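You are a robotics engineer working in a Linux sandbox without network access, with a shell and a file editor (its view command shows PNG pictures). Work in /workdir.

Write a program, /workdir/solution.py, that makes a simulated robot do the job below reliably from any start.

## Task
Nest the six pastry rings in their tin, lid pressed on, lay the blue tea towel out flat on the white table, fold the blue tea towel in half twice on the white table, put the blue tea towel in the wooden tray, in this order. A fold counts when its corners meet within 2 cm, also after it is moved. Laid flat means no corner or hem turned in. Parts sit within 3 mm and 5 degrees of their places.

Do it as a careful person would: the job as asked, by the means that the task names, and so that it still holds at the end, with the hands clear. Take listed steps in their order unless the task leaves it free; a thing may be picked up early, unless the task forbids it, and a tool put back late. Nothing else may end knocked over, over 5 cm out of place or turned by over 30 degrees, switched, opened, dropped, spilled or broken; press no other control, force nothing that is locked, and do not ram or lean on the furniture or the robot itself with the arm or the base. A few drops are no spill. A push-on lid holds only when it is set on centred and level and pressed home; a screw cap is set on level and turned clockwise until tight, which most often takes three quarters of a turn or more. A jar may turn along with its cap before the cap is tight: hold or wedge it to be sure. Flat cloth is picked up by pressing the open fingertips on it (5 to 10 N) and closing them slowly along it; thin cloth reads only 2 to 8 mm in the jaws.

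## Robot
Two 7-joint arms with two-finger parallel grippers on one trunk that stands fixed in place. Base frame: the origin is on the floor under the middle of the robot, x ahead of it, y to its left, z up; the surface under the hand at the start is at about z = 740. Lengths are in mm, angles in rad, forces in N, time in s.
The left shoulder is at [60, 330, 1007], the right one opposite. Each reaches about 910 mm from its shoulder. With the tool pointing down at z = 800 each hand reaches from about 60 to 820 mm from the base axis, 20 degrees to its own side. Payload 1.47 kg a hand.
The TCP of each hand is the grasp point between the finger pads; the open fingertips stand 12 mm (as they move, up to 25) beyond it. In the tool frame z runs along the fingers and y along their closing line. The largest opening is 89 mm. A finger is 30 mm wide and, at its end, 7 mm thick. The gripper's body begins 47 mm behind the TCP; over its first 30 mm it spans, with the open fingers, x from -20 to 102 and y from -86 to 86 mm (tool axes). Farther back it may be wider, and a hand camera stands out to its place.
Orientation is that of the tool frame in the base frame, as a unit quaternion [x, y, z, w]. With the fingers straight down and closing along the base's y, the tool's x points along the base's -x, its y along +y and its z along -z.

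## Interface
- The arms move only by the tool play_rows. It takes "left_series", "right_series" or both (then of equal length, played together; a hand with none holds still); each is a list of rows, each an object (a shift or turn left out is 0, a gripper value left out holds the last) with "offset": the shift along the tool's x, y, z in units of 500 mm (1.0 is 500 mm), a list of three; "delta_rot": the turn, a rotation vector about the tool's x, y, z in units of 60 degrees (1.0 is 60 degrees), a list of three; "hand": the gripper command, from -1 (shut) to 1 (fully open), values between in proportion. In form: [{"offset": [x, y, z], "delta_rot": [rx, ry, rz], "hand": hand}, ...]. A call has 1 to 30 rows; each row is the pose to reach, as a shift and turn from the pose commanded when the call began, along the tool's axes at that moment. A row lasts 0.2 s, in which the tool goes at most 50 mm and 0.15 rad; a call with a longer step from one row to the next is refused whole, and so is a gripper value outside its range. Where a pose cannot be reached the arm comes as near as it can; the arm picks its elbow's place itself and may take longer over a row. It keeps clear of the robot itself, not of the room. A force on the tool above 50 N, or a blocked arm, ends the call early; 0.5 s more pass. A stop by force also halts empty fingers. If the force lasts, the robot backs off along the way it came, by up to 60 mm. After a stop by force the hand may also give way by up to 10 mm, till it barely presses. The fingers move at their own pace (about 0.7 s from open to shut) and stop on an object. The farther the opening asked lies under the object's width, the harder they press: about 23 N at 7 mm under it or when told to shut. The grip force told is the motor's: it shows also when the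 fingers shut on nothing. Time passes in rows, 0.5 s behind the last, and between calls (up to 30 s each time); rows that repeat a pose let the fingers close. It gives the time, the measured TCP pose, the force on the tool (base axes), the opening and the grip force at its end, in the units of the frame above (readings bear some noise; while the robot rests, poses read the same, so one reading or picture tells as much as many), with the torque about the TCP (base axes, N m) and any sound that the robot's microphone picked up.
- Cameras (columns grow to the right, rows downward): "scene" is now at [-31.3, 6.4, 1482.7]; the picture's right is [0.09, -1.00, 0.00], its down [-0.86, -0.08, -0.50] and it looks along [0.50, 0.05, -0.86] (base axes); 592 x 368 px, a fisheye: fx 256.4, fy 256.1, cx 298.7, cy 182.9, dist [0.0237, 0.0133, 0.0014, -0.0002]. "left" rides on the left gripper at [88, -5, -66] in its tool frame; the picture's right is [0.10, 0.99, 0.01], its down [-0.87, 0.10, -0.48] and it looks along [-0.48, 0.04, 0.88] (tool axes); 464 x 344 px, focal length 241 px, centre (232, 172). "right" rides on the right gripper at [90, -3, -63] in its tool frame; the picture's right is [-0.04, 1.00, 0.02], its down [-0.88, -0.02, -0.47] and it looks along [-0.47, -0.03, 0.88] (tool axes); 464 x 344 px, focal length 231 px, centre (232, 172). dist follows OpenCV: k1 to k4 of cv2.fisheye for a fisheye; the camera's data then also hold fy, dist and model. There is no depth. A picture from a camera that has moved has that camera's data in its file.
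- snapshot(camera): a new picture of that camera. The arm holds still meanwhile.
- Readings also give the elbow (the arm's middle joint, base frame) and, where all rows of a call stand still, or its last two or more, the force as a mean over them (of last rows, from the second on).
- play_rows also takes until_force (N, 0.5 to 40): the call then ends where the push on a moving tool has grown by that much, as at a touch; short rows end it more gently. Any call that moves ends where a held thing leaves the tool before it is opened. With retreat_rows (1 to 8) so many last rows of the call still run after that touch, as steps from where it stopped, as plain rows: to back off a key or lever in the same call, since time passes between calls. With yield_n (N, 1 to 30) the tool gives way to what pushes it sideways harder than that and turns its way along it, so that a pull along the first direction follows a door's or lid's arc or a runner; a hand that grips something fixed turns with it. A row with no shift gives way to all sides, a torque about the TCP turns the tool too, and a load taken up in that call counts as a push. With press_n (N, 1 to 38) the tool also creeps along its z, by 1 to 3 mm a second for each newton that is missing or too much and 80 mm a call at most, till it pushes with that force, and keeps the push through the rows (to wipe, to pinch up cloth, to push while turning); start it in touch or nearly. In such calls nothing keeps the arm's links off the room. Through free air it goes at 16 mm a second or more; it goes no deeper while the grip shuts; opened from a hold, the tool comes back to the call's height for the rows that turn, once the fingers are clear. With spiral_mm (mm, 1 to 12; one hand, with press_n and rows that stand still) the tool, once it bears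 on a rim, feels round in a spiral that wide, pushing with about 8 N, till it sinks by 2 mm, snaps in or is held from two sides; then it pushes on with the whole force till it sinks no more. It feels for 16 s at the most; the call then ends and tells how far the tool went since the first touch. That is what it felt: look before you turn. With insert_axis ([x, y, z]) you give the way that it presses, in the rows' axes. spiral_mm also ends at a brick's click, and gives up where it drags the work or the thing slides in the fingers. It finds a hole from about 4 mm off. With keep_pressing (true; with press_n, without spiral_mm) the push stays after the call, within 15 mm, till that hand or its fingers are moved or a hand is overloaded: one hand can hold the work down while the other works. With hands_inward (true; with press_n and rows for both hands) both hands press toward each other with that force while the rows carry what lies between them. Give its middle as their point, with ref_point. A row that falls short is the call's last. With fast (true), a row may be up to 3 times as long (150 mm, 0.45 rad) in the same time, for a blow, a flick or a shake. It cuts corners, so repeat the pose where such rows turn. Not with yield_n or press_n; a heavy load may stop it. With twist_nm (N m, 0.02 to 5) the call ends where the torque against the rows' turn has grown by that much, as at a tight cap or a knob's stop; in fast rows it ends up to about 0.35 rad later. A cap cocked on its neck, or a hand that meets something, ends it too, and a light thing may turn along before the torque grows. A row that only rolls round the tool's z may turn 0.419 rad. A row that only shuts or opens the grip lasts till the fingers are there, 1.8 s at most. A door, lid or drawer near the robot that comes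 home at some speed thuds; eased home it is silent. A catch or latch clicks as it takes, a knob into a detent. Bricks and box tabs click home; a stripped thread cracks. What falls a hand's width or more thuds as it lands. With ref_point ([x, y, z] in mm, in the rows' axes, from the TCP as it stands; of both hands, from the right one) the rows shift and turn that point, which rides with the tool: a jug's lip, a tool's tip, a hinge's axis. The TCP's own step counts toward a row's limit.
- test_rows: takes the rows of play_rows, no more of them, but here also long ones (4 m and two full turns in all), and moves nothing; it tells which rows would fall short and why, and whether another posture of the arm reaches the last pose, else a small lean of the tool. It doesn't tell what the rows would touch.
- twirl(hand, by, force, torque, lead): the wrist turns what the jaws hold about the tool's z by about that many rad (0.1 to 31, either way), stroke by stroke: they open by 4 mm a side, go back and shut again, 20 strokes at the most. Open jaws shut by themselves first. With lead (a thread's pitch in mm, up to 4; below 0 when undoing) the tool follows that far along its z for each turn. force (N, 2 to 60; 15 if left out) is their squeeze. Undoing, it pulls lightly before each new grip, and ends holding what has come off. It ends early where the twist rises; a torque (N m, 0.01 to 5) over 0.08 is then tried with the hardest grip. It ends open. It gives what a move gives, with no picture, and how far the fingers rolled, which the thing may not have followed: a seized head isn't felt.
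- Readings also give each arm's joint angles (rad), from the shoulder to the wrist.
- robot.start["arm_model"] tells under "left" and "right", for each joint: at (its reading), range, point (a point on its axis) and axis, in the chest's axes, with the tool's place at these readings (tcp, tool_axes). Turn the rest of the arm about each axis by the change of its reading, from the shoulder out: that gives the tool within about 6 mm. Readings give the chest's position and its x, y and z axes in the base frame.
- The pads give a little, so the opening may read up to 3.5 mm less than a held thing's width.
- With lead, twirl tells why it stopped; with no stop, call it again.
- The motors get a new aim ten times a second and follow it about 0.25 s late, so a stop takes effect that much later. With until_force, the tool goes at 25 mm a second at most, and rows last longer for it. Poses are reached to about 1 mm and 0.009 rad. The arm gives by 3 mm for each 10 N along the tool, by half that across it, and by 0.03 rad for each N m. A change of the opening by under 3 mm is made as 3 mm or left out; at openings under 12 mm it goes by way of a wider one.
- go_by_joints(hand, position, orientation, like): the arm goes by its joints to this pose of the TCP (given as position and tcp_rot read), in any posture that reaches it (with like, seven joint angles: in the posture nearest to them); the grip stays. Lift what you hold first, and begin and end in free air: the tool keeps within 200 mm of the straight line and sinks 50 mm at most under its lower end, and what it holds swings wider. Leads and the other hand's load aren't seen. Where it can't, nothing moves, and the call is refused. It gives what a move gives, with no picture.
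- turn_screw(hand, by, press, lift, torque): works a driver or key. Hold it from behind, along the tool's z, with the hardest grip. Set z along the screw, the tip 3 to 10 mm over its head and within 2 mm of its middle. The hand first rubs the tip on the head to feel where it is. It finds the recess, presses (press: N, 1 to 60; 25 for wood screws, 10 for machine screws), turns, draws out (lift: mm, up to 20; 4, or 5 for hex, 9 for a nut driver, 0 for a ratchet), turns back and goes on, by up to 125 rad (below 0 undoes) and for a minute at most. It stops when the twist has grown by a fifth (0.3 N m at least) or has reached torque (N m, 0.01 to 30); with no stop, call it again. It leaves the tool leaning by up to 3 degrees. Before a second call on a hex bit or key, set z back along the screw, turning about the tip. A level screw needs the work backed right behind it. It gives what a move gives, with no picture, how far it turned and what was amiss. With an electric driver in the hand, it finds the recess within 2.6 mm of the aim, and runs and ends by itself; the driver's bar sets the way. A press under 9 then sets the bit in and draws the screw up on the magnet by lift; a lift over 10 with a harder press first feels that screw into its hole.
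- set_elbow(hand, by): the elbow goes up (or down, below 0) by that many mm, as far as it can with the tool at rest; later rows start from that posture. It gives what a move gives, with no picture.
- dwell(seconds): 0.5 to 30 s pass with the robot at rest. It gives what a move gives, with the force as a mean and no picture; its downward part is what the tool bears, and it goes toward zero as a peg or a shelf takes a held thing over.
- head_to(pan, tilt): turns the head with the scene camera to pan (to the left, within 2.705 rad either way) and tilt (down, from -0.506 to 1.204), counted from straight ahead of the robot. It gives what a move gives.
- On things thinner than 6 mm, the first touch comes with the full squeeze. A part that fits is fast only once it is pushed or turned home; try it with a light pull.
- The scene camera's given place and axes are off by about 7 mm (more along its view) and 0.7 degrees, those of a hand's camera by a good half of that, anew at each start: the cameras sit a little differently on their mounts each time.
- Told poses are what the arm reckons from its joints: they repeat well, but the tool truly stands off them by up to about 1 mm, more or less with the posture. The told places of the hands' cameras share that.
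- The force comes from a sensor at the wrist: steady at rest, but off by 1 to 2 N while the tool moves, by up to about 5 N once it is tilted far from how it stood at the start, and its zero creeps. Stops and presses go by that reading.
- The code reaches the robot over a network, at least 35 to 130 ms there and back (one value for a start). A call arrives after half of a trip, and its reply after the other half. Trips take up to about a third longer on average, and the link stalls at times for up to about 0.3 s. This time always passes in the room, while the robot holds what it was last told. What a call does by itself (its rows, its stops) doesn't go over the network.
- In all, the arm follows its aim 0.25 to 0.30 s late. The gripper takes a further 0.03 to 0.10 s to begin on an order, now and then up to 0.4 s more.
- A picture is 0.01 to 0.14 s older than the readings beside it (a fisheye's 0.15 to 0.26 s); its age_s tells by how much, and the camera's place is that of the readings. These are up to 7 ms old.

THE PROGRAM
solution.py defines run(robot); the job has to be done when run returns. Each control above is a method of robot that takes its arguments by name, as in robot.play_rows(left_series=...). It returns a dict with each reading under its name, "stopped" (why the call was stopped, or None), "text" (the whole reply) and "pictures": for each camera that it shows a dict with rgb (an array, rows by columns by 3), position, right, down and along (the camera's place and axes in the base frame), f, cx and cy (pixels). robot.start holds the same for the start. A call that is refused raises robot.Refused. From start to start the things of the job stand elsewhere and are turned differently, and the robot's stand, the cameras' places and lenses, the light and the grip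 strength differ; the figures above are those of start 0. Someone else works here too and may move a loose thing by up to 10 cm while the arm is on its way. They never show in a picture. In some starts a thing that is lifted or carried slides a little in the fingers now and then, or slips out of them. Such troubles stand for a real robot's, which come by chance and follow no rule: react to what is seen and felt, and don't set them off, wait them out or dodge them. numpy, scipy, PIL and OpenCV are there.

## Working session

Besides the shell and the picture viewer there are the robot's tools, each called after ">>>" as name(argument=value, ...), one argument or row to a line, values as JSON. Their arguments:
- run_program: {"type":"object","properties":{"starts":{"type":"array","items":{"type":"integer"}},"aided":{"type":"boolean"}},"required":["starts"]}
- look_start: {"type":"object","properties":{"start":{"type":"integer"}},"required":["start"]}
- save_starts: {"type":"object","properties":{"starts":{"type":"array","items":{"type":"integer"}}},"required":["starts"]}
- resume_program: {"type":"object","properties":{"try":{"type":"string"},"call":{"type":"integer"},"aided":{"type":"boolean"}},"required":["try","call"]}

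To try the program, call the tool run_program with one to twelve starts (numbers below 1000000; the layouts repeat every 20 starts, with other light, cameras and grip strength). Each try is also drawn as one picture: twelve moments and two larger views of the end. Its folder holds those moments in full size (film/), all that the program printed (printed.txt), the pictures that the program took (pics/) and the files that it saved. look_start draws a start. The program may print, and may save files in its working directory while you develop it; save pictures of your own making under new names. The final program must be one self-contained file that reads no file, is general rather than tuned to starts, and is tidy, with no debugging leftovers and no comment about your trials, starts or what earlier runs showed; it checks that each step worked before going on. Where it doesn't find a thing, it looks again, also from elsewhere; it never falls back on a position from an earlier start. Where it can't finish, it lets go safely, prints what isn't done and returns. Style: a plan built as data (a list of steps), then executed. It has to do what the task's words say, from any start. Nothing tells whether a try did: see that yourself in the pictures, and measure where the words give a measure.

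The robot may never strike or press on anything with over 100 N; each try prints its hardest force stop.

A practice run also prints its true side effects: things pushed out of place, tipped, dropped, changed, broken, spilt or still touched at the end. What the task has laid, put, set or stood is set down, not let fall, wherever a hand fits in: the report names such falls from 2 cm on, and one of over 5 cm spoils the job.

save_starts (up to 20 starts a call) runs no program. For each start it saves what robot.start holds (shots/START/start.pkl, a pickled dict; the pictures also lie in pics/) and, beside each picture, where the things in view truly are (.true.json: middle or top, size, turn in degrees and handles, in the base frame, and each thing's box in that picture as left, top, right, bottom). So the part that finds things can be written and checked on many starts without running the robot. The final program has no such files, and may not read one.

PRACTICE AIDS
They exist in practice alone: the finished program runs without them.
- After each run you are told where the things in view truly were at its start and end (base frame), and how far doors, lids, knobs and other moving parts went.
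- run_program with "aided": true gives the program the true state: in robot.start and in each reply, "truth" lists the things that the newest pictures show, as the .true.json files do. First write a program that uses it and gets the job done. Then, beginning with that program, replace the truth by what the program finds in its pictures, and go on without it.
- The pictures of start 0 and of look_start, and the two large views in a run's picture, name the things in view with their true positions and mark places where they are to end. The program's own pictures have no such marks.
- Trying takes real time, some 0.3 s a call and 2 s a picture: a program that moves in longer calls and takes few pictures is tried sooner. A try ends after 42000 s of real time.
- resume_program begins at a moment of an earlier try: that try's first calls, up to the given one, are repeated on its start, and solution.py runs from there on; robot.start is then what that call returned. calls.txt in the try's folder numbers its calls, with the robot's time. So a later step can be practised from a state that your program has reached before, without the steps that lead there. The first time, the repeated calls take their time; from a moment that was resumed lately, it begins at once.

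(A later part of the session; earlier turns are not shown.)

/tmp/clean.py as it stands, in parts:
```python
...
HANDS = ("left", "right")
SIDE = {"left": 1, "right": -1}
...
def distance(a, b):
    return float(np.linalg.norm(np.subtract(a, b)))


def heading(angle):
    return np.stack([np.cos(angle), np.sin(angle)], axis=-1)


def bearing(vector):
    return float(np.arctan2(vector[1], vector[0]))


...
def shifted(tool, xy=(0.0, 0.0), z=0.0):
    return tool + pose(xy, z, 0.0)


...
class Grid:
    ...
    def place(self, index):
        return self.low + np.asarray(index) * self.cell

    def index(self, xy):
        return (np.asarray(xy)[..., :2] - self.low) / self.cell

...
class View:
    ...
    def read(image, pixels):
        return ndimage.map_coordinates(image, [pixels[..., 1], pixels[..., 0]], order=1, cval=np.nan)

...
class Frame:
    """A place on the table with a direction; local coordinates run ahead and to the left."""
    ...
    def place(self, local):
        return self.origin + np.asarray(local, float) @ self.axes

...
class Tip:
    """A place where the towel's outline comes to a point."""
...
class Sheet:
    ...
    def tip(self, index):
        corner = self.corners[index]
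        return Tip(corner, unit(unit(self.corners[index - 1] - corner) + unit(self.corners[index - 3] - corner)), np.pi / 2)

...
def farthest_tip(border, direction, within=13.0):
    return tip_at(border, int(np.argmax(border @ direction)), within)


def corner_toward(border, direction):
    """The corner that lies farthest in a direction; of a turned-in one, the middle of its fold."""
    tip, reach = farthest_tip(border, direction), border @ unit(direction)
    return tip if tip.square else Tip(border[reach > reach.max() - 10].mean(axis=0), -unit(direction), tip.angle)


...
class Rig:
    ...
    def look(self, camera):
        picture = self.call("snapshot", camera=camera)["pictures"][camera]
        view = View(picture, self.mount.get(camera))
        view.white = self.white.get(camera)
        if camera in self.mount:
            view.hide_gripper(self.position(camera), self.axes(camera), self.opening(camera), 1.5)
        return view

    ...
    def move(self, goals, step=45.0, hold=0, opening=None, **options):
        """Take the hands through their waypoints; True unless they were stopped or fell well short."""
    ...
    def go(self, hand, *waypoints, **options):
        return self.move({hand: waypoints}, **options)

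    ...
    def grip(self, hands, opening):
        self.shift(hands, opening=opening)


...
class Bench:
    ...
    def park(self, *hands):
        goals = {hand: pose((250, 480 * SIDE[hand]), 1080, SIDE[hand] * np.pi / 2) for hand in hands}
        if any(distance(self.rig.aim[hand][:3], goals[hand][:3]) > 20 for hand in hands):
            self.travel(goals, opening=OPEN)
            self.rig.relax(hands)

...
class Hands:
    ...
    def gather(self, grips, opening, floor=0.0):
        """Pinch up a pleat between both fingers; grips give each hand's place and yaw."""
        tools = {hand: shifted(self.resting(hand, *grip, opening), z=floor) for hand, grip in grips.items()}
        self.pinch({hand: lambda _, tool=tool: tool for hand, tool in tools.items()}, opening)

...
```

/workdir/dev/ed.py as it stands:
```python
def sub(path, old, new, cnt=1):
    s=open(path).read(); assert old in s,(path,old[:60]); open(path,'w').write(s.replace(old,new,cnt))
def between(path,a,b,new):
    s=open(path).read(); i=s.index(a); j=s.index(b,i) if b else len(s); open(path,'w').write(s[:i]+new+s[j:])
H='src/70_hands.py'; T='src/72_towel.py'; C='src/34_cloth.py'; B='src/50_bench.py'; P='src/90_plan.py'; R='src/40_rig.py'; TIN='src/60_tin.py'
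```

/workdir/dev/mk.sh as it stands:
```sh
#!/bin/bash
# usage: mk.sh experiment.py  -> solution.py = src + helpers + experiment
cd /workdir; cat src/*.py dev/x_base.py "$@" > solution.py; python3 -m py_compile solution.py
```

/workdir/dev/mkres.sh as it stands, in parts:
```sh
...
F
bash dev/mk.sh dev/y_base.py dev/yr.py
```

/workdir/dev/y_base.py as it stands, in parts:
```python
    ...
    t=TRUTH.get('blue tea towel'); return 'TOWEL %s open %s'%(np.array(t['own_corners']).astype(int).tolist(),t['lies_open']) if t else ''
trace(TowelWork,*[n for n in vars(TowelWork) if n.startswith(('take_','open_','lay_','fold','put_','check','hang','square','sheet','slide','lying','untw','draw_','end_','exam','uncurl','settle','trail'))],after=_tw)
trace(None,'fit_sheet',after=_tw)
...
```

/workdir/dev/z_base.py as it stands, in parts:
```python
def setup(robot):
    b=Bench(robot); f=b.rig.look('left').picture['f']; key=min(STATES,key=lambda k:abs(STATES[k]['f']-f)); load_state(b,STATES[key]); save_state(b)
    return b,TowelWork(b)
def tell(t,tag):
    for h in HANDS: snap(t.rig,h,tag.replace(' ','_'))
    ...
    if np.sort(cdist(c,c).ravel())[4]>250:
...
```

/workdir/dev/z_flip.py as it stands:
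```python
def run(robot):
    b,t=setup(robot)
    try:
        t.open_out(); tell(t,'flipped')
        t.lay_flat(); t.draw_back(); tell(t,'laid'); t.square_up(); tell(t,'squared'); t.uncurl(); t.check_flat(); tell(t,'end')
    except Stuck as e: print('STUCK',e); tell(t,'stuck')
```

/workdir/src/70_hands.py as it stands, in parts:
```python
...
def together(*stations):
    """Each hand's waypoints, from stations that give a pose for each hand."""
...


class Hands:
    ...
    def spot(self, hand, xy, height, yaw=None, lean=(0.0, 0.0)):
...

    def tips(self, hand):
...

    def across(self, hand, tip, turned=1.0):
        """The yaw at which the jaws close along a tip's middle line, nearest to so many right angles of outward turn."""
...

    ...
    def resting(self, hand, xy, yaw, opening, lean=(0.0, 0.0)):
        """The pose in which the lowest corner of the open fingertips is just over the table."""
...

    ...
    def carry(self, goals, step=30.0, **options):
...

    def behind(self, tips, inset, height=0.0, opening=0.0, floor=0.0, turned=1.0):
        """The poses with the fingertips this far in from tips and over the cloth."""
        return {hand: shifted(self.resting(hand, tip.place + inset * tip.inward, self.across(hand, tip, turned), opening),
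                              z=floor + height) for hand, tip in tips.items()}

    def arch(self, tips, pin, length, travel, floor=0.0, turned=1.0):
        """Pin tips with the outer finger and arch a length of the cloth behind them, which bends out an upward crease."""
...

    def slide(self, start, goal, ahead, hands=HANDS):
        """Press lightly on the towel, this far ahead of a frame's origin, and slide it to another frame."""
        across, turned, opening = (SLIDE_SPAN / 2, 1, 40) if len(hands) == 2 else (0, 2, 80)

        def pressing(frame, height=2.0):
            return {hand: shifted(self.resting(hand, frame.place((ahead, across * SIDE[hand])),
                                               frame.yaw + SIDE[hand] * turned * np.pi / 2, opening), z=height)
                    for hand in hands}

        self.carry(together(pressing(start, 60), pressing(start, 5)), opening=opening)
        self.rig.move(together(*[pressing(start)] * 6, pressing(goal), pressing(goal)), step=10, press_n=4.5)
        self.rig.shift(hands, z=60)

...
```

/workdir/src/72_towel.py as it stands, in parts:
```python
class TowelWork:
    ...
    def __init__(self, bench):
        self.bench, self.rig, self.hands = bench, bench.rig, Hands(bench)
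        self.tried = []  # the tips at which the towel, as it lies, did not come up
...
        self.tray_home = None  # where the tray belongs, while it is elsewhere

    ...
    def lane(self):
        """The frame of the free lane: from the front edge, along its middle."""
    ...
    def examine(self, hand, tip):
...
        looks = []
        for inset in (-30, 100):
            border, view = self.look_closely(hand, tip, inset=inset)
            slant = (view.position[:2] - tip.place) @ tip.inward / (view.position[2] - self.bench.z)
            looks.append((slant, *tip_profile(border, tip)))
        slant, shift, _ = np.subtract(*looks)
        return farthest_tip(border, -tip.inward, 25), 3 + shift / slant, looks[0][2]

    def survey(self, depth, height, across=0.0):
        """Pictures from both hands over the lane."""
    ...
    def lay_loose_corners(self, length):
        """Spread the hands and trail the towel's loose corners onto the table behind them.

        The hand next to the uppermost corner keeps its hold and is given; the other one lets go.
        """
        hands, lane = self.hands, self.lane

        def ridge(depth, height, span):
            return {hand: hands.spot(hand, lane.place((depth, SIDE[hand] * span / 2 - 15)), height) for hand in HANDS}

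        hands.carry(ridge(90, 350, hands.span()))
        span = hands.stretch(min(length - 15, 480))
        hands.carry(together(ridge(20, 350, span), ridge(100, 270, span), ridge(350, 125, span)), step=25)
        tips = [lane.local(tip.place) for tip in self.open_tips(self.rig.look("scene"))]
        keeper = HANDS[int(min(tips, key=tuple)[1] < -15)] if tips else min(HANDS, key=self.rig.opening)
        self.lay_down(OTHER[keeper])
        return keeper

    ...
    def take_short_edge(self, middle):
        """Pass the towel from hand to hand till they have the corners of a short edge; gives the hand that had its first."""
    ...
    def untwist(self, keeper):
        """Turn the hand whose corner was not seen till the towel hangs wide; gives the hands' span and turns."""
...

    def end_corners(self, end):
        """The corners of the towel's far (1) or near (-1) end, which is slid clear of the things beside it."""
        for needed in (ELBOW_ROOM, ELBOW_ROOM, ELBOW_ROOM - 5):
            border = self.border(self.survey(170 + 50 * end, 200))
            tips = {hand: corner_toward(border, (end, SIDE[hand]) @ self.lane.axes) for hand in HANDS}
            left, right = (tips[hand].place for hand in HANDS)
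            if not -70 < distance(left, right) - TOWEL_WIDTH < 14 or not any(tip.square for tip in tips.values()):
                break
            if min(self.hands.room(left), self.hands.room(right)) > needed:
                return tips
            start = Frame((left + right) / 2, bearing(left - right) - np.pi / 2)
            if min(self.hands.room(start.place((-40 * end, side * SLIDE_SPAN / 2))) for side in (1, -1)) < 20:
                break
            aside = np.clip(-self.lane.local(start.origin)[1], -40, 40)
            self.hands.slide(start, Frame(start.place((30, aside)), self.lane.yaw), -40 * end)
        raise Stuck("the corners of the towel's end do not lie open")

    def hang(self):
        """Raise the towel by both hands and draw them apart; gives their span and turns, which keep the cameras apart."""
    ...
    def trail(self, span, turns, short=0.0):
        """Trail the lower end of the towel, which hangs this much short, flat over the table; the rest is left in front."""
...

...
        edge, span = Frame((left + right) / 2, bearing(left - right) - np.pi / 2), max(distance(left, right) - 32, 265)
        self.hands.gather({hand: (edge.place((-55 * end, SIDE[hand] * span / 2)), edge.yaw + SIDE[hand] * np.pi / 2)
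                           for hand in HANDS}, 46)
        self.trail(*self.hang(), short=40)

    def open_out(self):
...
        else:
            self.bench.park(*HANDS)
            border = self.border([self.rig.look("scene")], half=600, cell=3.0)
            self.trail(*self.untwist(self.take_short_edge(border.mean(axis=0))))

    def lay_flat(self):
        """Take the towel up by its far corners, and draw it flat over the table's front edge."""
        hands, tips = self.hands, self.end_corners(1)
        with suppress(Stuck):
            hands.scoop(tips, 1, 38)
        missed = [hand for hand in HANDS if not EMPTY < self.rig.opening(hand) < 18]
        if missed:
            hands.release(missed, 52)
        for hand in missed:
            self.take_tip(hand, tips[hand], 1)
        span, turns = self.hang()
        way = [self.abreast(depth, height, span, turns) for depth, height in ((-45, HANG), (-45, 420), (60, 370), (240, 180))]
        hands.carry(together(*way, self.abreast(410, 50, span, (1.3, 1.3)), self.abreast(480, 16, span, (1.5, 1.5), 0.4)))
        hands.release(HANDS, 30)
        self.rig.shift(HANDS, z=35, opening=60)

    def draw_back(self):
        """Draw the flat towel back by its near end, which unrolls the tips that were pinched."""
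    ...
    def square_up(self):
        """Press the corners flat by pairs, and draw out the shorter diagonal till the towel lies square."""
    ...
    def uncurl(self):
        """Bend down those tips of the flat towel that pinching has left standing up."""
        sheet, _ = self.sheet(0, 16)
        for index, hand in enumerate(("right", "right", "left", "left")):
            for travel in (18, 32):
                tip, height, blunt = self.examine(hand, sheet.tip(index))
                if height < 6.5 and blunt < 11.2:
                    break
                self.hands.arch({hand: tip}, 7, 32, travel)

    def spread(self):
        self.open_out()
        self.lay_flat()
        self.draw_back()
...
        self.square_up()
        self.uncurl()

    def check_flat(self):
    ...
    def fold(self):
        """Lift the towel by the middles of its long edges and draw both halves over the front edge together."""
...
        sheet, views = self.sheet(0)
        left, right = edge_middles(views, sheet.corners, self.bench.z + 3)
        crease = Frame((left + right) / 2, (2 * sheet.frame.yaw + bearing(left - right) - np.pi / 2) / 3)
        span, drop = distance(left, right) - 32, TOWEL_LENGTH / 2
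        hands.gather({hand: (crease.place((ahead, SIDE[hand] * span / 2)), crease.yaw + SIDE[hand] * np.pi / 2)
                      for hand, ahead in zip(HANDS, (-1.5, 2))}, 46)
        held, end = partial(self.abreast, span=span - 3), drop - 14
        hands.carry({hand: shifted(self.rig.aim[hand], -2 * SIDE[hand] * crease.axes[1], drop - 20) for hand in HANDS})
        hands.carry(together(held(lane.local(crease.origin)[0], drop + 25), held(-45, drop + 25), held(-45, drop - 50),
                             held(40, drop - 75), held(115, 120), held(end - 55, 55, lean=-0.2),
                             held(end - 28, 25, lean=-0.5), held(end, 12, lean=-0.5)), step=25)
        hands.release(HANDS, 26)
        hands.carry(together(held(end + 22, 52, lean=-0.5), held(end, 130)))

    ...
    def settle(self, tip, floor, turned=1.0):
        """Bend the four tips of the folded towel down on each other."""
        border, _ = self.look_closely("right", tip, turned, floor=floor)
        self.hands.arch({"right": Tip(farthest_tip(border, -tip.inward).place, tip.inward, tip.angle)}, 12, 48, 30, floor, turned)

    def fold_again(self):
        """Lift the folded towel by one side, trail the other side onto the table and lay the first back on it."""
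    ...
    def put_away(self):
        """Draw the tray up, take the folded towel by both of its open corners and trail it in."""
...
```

```bash
cd /workdir && python - <<'E'
exec(open('dev/ed.py').read())
p='src/72_towel.py'
sub(p,'''    def far_corners(self, depth=220, height=200):
        """The corners of the towel's far end, which''','''    def end_corners(self, end):
        """The corners of the towel's far (1) or near (-1) end, which''')
sub(p,"border = self.border(self.survey(depth, height))\n            tips = {hand: corner_toward(border, (1, SIDE","border = self.border(self.survey(170 + 50 * end, 200))\n            tips = {hand: corner_toward(border, (end, SIDE")
sub(p,"start.place((-40, side","start.place((-40 * end, side")
sub(p,"self.lane.yaw), -40)","self.lane.yaw), -40 * end)")
sub(p,"self.far_corners()","self.end_corners(1)")
s=open(p).read()
a=s.index('    def turn_over('); b=s.index('    def lay_flat(')
s=s[:a]+'''    def trail_by_end(self, end):
        """Take the towel up by pleats behind the corners of an end, which spares their tips a crease, and trail it."""
        left, right = (tip.place for tip in self.end_corners(end).values())
        edge, span = Frame((left + right) / 2, bearing(left - right) - np.pi / 2), max(distance(left, right) - 32, 265)
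        self.hands.gather({hand: (edge.place((-55 * end, SIDE[hand] * span / 2)), edge.yaw + SIDE[hand] * np.pi / 2)
                           for hand in HANDS}, 46)
        self.trail(*self.hang(), short=40)

    def open_out(self):
        """Lay the towel's far end open. If it was spread just now, turn it over, which brings up a corner that lies under."""
        if self.just_spread:
            self.just_spread = False
            self.trail_by_end(-1)
            self.trail_by_end(1)
        else:
            self.bench.park(*HANDS)
            border = self.border([self.rig.look("scene")], half=600, cell=3.0)
            self.trail(*self.untwist(self.take_short_edge(border.mean(axis=0))))

'''+s[b:]
open(p,'w').write(s)
sub(p,"        self.draw_back()\n        self.square_up()\n","        self.draw_back()\n        self.just_spread = True\n        self.square_up()\n")
sub(p,'''        hands, lane = self.hands, self.lane
        sheet, views = self.sheet(0)
''','''        hands, lane, self.just_spread = self.hands, self.lane, False
        sheet, views = self.sheet(0)
''')
sub(p,"        self.tray_home = None  # where","        self.just_spread = False\n        self.tray_home = None  # where")
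sub('dev/y_base.py',"'far_','turn_','exam'","'end_','exam'")
E
cat src/*.py > /tmp/clean.py; python dev/unused.py; bash dev/mk.sh dev/y_base.py dev/states133.py dev/z_base.py dev/z_flip.py
```

```text
unused local find_front_edge row
max line 136
2051 print(f"{step.name}: {trouble}")
2071 print("Not done:", "; ".join(step.name for step in plan[done:-1]))
2073 print("Done.")
```

>>> resume_program(
  try="134_start304",
  call=390,
  aided=true,
)

```text
start 304: the program ran to its end; ended at 990 s after 170 calls; force stops 0; side effects: none; picture: runs/136_start304/film.png
truly, at the start (base frame, mm): smallest pastry ring middle [433.0, 131.0, 753.0], turned 57.0 degrees; very small pastry ring middle [453.0, 231.0, 753.0], turned -110.0 degrees; small pastry ring middle [384.0, -211.0, 753.0], turned -138.0 degrees; medium pastry ring middle [517.0, 230.0, 753.0], turned -77.0 degrees; large pastry ring middle [420.0, 67.0, 753.0], turned 156.0 degrees; largest pastry ring middle [406.0, 329.0, 753.0], turned -69.0 degrees; tin lid middle [409.0, -110.0, 752.0], turned -90.0 degrees; blue tea towel middle [626.0, -13.0, 763.0], its own corners [[722.0, 89.0, 754.0], [734.0, 17.0, 739.0], [530.0, -90.0, 739.0], [664.0, -1.0, 781.0]], 18% lying open; white table top [688.0, 357.0, 738.0], turned -90.0 degrees; linen tray top [621.0, -318.0, 744.0], turned -83.0 degrees; ring tin middle [588.0, 267.0, 757.0], turned -73.0 degrees; wooden tray middle [621.0, -318.0, 753.0], turned -83.0 degrees; green t-shirt middle [579.0, 538.0, 766.0], its own corners (two of the hem, then the upper outer ends) [[630.0, 480.0, 739.0], [542.0, 517.0, 739.0], [643.0, 597.0, 739.0], [626.0, 554.0, 774.0]], the middle of its top edge [616.0, 563.0, 767.0], 22%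 lying open
truly, at the end (base frame, mm): tin lid middle [590.0, 266.0, 782.0], turned -90.0 degrees; blue tea towel middle [629.0, 48.0, 739.0], its own corners [[397.0, 218.0, 739.0], [388.0, -115.0, 739.0], [863.0, -121.0, 739.0], [832.0, 176.0, 739.0]], 99% lying open; white table top [688.0, 357.0, 738.0], turned -90.0 degrees; linen tray top [621.0, -318.0, 744.0], turned -83.0 degrees; ring tin middle [590.0, 266.0, 757.0], turned -73.0 degrees; wooden tray middle [621.0, -318.0, 753.0], turned -83.0 degrees
flipped (87,143|3) (113,-118|19) (229,-223|1) (268,84|1)
laid (22,-161|1) (493,-162|1) (485,149|1) (23,171|1)
squared (31,-157|1) (506,-155|1) (483,152|1) (35,177|1)
STUCK the towel does not lie flat
stuck (47,-143|1) (522,-147|1) (489,150|1) (54,190|1)
```

```bash
cd /workdir && sed -i 's/b,t=setup(robot)/b,t=setup(robot); t.just_spread=True/' dev/z_flip.py; bash dev/mk.sh dev/y_base.py dev/states133.py dev/z_base.py dev/z_flip.py
```

```text
(no output)
```

>>> resume_program(
  try="134_start304",
  call=390,
  aided=true,
)

```text
start 304: the program ran to its end; ended at 892 s after 121 calls; force stops 0; side effects: none; picture: runs/137_start304/film.png
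truly, at the start (base frame, mm): smallest pastry ring middle [433.0, 131.0, 753.0], turned 57.0 degrees; very small pastry ring middle [453.0, 231.0, 753.0], turned -110.0 degrees; small pastry ring middle [384.0, -211.0, 753.0], turned -138.0 degrees; medium pastry ring middle [517.0, 230.0, 753.0], turned -77.0 degrees; large pastry ring middle [420.0, 67.0, 753.0], turned 156.0 degrees; largest pastry ring middle [406.0, 329.0, 753.0], turned -69.0 degrees; tin lid middle [409.0, -110.0, 752.0], turned -90.0 degrees; blue tea towel middle [626.0, -13.0, 763.0], its own corners [[722.0, 89.0, 754.0], [734.0, 17.0, 739.0], [530.0, -90.0, 739.0], [664.0, -1.0, 781.0]], 18% lying open; white table top [688.0, 357.0, 738.0], turned -90.0 degrees; linen tray top [621.0, -318.0, 744.0], turned -83.0 degrees; ring tin middle [588.0, 267.0, 757.0], turned -73.0 degrees; wooden tray middle [621.0, -318.0, 753.0], turned -83.0 degrees; green t-shirt middle [579.0, 538.0, 766.0], its own corners (two of the hem, then the upper outer ends) [[630.0, 480.0, 739.0], [542.0, 517.0, 739.0], [643.0, 597.0, 739.0], [626.0, 554.0, 774.0]], the middle of its top edge [616.0, 563.0, 767.0], 22% lying open
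truly, at the end (base frame, mm): tin lid middle [590.0, 266.0, 782.0], turned -90.0 degrees; blue tea towel middle [607.0, 51.0, 739.0], its own corners [[850.0, 205.0, 747.0], [827.0, -119.0, 756.0], [362.0, -103.0, 743.0], [386.0, 223.0, 743.0]], 100% lying open; white table top [688.0, 357.0, 738.0], turned -90.0 degrees; linen tray top [621.0, -318.0, 744.0], turned -83.0 degrees; ring tin middle [590.0, 266.0, 757.0], turned -73.0 degrees; wooden tray middle [621.0, -318.0, 753.0], turned -83.0 degrees
flipped (304,171|13) (307,-151|19) (111,-160|6) (101,153|6)
laid (11,-151|5) (476,-156|18) (487,165|16) (34,164|13)
squared (12,-152|5) (477,-157|18) (496,166|13) (33,171|18)
end (20,-131|5) (486,-145|18) (507,179|9) (43,195|5)
```

```bash
cd /workdir; awk '/^< square_up/{f=1} f' runs/137_start304/log.txt | grep -E "^< (examine|sheet)|press_n" | sed 's/open.*//; s/sides.*flaw//' | cut -c1-250
```

```text
< sheet (., 0, 16) -> (Sheet([[351, -119], [822, -135], [836, 189], [367, 211]] blunt[4, 8, 3, 8] 7.7), (., .)) TOWEL [[839, 192, 751], [818, -131, 756], [353, -124, 743], [376, 199, 756]] 
< examine (., right, Tip([351.3, -119.3] to43 a1.57)) -> (Tip([350.4, -121.5] to43 a1.55), 2.86, 3.24) TOWEL [[839, 192, 751], [818, -131, 756], [353, -124, 743], [376, 199, 756]] 
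< examine (., right, Tip([822.0, -135.3] to133 a1.57)) -> (Tip([822.1, -136.3] to131 a1.65), 4.68, 7.79) TOWEL [[839, 192, 751], [818, -131, 756], [353, -124, 743], [376, 199, 756]] 
< examine (., left, Tip([836.2, 189.1] to-138 a1.57)) -> (Tip([840.9, 195.0] to-137 a1.49), 10.39, 1.40) TOWEL [[839, 192, 751], [818, -131, 756], [353, -124, 743], [376, 199, 756]] 
  #90 play 10 {'press_n': 7} t=845 real 5.7    ('l', [821.9, 178.9, 768.2], [-2.0, -0.1, 6.8], 14.0)
< examine (., left, Tip([836.2, 189.1] to-138 a1.57)) -> (Tip([846.9, 194.0] to-139 a1.59), 8.30, 0.91) TOWEL [[845, 194, 748], [821, -129, 756], [360, -119, 743], [383, 204, 756]] 
  #98 play 10 {'press_n': 7} t=857 real 5.9    ('l', [826.5, 179.0, 766.3], [-2.1, -0.1, 6.3], 0.0)
< examine (., left, Tip([367.9, 211.5] to-48 a1.57)) -> (Tip([385.9, 221.2] to-48 a1.59), 12.90, 13.65) TOWEL [[852, 202, 747], [832, -122, 756], [370, -112, 743], [393, 211, 756]] 
  #106 play 10 {'press_n': 7} t=872 real 9.4    ('l', [403.3, 203.8, 764.3], [-0.8, 0.0, 8.1], 13.3)
< examine (., left, Tip([367.9, 211.5] to-48 a1.57)) -> (Tip([384.4, 220.5] to-46 a1.66), 8.21, 4.47) TOWEL [[852, 202, 747], [831, -122, 756], [368, -108, 743], [387, 219, 747]] 
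  #114 play 10 {'press_n': 7} t=886 real 10.5    ('l', [402.7, 204.1, 763.8], [-0.6, -0.4, 8.5], 2.3)
< sheet (., 0) -> (Sheet([[361, -99], [832, -123], [849, 202], [381, 231]] blunt[4, 10, 0, 11] 11.3), (., .)) TOWEL [[850, 205, 747], [827, -119, 756], [362, -103, 743], [386, 223, 743]] 
```

```bash
cd /workdir && python - <<'E'
exec(open('dev/ed.py').read())
p='src/72_towel.py'; h='src/70_hands.py'
s=open(h).read()
a=s.index('    def behind('); b=s.index('    def slide(')
s=s[:a]+'''    def arch(self, hand, tip, pin, length, travel, floor=0.0, turned=1.0):
        """Pin a tip with the outer finger and arch a length of the cloth behind it, which bends out an upward crease.

        Where the hand has to lean to get there, it leans so that both fingers touch.
        """
        yaw = self.across(hand, tip, turned)
        needed = self.spot(hand, tip.place, 0, yaw)[4:]
        slant = needed @ needed / (needed @ heading(yaw) + 1e-9)
        middle = tip.place + (pin + length / 2) * tip.inward + np.clip(100 * slant, -12, 12) * heading(yaw)

        def pads(inset, height):
            return shifted(self.resting(hand, middle + inset * tip.inward, yaw, length, slant * heading(yaw)), z=floor + height)

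        openings = length - travel * np.clip(np.arange(-3, 7) / 4, 0, 1)
        self.carry({hand: [pads(30, 55), pads(30, 8), pads(0, 5), pads(0, 0)]}, step=20, opening=length)
        self.rig.go(hand, *[pads(0, 0)] * len(openings), opening=openings, press_n=7)
        self.rig.grip([hand], length + 2)
        self.carry({hand: pads(0, 45)})

    def press(self, tips, floor=0.0, pull=0.0, turned=1.0, stroke=48.0):
        """Stroke outward over tips with the shut fingers, press on them and draw them outward by `pull`."""

        def pads(inset, height=0.0):
            return {hand: shifted(self.resting(hand, tip.place + inset * tip.inward, self.across(hand, tip, turned), 0),
                                  z=floor + height) for hand, tip in tips.items()}

        self.carry(together(pads(stroke, 55), pads(stroke, 20)), step=25, opening=0)
        self.carry(together(pads(stroke, 6), pads(stroke, 6), pads(16, 6), pads(16, 3), pads(16, 0.5)), step=10)
        self.rig.move(together(*[pads(16)] * 7, *[pads(16 - pull)] * 3, pads(16 - pull / 2)), step=3, press_n=6)
        self.carry(pads(16 - pull / 2, 60))

'''+s[b:]
open(h,'w').write(s)
sub(p,'''        """Look at a tip from without and from within; gives it anew, how high it stands and how blunt it is."""''',
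'''        """Look at a tip from without and from within; gives it anew and how high it stands. A steep one looks blunt."""''')
sub(p,"3 + shift / slant, looks[0][2]","3 + shift / slant + looks[0][2] / 2")
sub(p,'''            for travel in (18, 32):
                tip, height, blunt = self.examine(hand, sheet.tip(index))
                if height < 6.5 and blunt < 11.2:
                    break
                self.hands.arch({hand: tip}, 7, 32, travel)''','''            tip = sheet.tip(index)
            for travel in (18, 30):
                tip, height = self.examine(hand, tip)
                if height < 8:
                    break
                self.hands.arch(hand, tip, 7, 32, travel)''')
sub(p,'''self.hands.arch({"right": Tip(farthest_tip(border, -tip.inward).place, tip.inward, tip.angle)}, 12''','''self.hands.arch("right", Tip(farthest_tip(border, -tip.inward).place, tip.inward, tip.angle), 12''')
E
cat > dev/z_unc.py <<'E'
def run(robot):
    b,t=setup(robot)
    try:
        tell(t,'squared'); t.uncurl(); t.check_flat(); tell(t,'end')
        t.fold(); t.fold_again(); tell(t,'f2'); t.put_away(); tell(t,'tray')
    except Stuck as e: print('STUCK',e); tell(t,'stuck')
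E
bash dev/mk.sh dev/y_base.py dev/states133.py dev/z_base.py dev/z_unc.py; grep -B3 "^< square_up" runs/137_start304/log.txt | cut -c1-60
```

```text
  #71 snap 19 right
< fit_sheet (array(806, 2), -0.00) -> Sheet([[350, -119], [8
< sheet (., 0, 16) -> (Sheet([[350, -119], [821, -135], [836
< square_up (.) -> None TOWEL [[839, 192, 751], [818, -131, 
```

>>> resume_program(
  try="137_start304",
  call=461,
  aided=true,
)

```text
start 304: the program ran to its end; ended at 1146 s after 173 calls; force stops 0; side effects: none; picture: runs/138_start304/film.png
truly, at the start (base frame, mm): smallest pastry ring middle [433.0, 131.0, 753.0], turned 57.0 degrees; very small pastry ring middle [453.0, 231.0, 753.0], turned -110.0 degrees; small pastry ring middle [384.0, -211.0, 753.0], turned -138.0 degrees; medium pastry ring middle [517.0, 230.0, 753.0], turned -77.0 degrees; large pastry ring middle [420.0, 67.0, 753.0], turned 156.0 degrees; largest pastry ring middle [406.0, 329.0, 753.0], turned -69.0 degrees; tin lid middle [409.0, -110.0, 752.0], turned -90.0 degrees; blue tea towel middle [626.0, -13.0, 763.0], its own corners [[722.0, 89.0, 754.0], [734.0, 17.0, 739.0], [530.0, -90.0, 739.0], [664.0, -1.0, 781.0]], 18% lying open; white table top [688.0, 357.0, 738.0], turned -90.0 degrees; linen tray top [621.0, -318.0, 744.0], turned -83.0 degrees; ring tin middle [588.0, 267.0, 757.0], turned -73.0 degrees; wooden tray middle [621.0, -318.0, 753.0], turned -83.0 degrees; green t-shirt middle [579.0, 538.0, 766.0], its own corners (two of the hem, then the upper outer ends) [[630.0, 480.0, 739.0], [542.0, 517.0, 739.0], [643.0, 597.0, 739.0], [626.0, 554.0, 774.0]], the middle of its top edge [616.0, 563.0, 767.0], 22% lying open
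truly, at the end (base frame, mm): tin lid middle [590.0, 266.0, 782.0], turned -90.0 degrees; blue tea towel middle [641.0, 13.0, 748.0], its own corners [[569.0, -97.0, 746.0], [571.0, -90.0, 745.0], [574.0, -92.0, 745.0], [575.0, -94.0, 749.0]], 26% lying open; white table top [688.0, 357.0, 738.0], turned -90.0 degrees; linen tray top [640.0, 13.0, 744.0], turned 0.0 degrees; wooden tray middle [640.0, 13.0, 753.0], turned 0.0 degrees; ring tin middle [590.0, 266.0, 757.0], turned -73.0 degrees; green t-shirt middle [579.0, 538.0, 766.0], its own corners (two of the hem, then the upper outer ends) [[630.0, 480.0, 739.0], [542.0, 517.0, 739.0], [643.0, 597.0, 739.0], [626.0, 554.0, 774.0]], the middle of its top edge [616.0, 563.0, 767.0], 22% lying open
squared (12,-152|5) (477,-157|18) (496,166|13) (33,171|18)
end (9,-137|5) (475,-150|18) (499,172|8) (31,190|5)
f2 (99,-140|1) (95,-136|1) (92,-143|1) (91,-132|5)
tray (232,-119|7) (229,-117|7) (227,-124|8) (233,-121|11)
```

```bash
cd /workdir; grep -E "^< (examine|sheet)|press_n': 7" runs/138_start304/log.txt | sed 's/open.*//; s/sides.*flaw//' | cut -c1-230 | head -24
```

```text
< sheet (., 0, 16) -> (Sheet([[351, -119], [822, -135], [836, 189], [367, 210]] blunt[4, 8, 2, 6] 8.4), (., .)) TOWEL [[839, 192, 751], [818, -131, 756], [353, -124, 743], [376, 199, 756]] 
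< examine (., right, Tip([351.4, -119.2] to43 a1.57)) -> (Tip([349.5, -121.6] to43 a1.54), 4.53) TOWEL [[839, 192, 751], [818, -131, 756], [353, -124, 743], [376, 199, 756]] 
< examine (., right, Tip([822.2, -135.3] to133 a1.57)) -> (Tip([821.8, -136.0] to131 a1.66), 6.66) TOWEL [[839, 192, 751], [818, -131, 756], [353, -124, 743], [376, 199, 756]] 
< examine (., left, Tip([836.1, 189.8] to-137 a1.57)) -> (Tip([840.6, 195.5] to-136 a1.49), 10.33) TOWEL [[839, 192, 751], [818, -131, 756], [353, -124, 743], [376, 199, 756]] 
  #20 play 10 {'press_n': 7} t=844 real 8.0    ('l', [830.6, 176.1, 768.2], [-1.7, 2.2, 7.6], 13.5)
< examine (., left, Tip([840.6, 195.5] to-136 a1.49)) -> (Tip([847.8, 195.0] to-138 a1.55), 6.13) TOWEL [[847, 193, 746], [823, -128, 756], [360, -119, 743], [383, 203, 756]] 
< examine (., left, Tip([367.9, 210.3] to-48 a1.57)) -> (Tip([375.5, 214.2] to-48 a1.59), 21.00) TOWEL [[847, 193, 746], [823, -128, 756], [360, -119, 743], [383, 203, 756]] 
  #32 play 10 {'press_n': 7} t=863 real 8.7    ('l', [393.5, 197.2, 764.2], [-0.9, -0.1, 8.2], 13.3)
< examine (., left, Tip([375.5, 214.2] to-48 a1.59)) -> (Tip([374.7, 213.6] to-46 a1.66), 9.91) TOWEL [[847, 194, 746], [822, -128, 756], [359, -116, 743], [377, 212, 747]] 
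  #40 play 10 {'press_n': 7} t=876 real 14.9    ('l', [392.0, 197.0, 764.0], [0.3, 1.6, 6.0], 2.3)
< sheet (., 0) -> (Sheet([[351, -105], [820, -128], [840, 198], [368, 226]] blunt[3, 8, 2, 11] 11.2), (., .)) TOWEL [[842, 198, 746], [816, -124, 756], [351, -109, 743], [374, 218, 743]] 
< sheet (., 0) -> (Sheet([[351, -105], [820, -128], [840, 198], [368, 225]] blunt[3, 8, 1, 11] 11.0), (., .)) TOWEL [[842, 198, 746], [816, -124, 756], [351, -109, 743], [374, 218, 743]] 
  #52 play 14 {'press_n': 7} t=897 real 27.5    ('l', [606.0, 195.6, 764.4], [-0.7, 1.0, 6.6], 2.3) ('r', [591.5, -100.7, 764.1], [-1.3, 0.4, 6.5], 2.3)
< sheet (., 1, 20) -> (Sheet([[341, -140], [574, -137], [575, 190], [342, 196]] blunt[1, 7, 1, 6] 6.9), (., .)) TOWEL [[343, 196, 739], [341, -138, 739], [343, -142, 746], [346, 188, 746]] 
< sheet (., 1, 20) -> (Sheet([[317, -148], [550, -148], [551, 183], [319, 186]] blunt[9, 8, 1, 2] 8.6), (., .)) TOWEL [[330, 185, 722], [329, -145, 722], [317, -150, 733], [321, 177, 739]] 
  #79 play 15 {'press_n': 7} t=950 real 17.9    ('l', [530.2, 159.5, 764.3], [0.5, 2.8, 7.3], 9.9)
  #102 play 10 {'press_n': 7} t=998 real 12.9    ('r', [454.3, -87.7, 766.7], [0.7, 0.9, 7.4], 16.9)
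< sheet (., 2, 20) -> (Sheet([[427, -116], [599, -114], [575, 123], [402, 111]] blunt[9, 4, 3, 13] 12.6), (., .)) TOWEL [[433, -116, 739], [437, -109, 739], [441, -113, 739], [433, -105, 743]] 
< sheet (., 2, 20) -> (Sheet([[327, -116], [490, -118], [474, 118], [311, 116]] blunt[5, 5, 2, 1] 5.2), (., .)) TOWEL [[327, -116, 739], [331, -108, 739], [335, -113, 738], [326, -104, 743]] 
< sheet (., 2, 20) -> (Sheet([[324, -118], [487, -119], [472, 117], [309, 117]] blunt[4, 5, 2, 1] 5.2), (., .)) TOWEL [[324, -116, 738], [328, -108, 739], [332, -113, 738], [324, -105, 742]] 
  #169 play 10 {'press_n': 7} t=1142 real 17.6    ('r', [599.0, -75.7, 773.4], [-0.7, 0.2, 7.4], 16.9)
```

```bash
cd /workdir && cat src/*.py > /tmp/clean.py; python dev/unused.py; cat src/*.py > solution.py; python -m py_compile solution.py; cp solution.py dev/solution_139.py; cp -r src src_bak139; python -m pyflakes solution.py 2>&1 | head
```

```text
unused local find_front_edge row
max line 136
2061 print(f"{step.name}: {trouble}")
2081 print("Not done:", "; ".join(step.name for step in plan[done:-1]))
2083 print("Done.")
python3.13: No module named pyflakes
```

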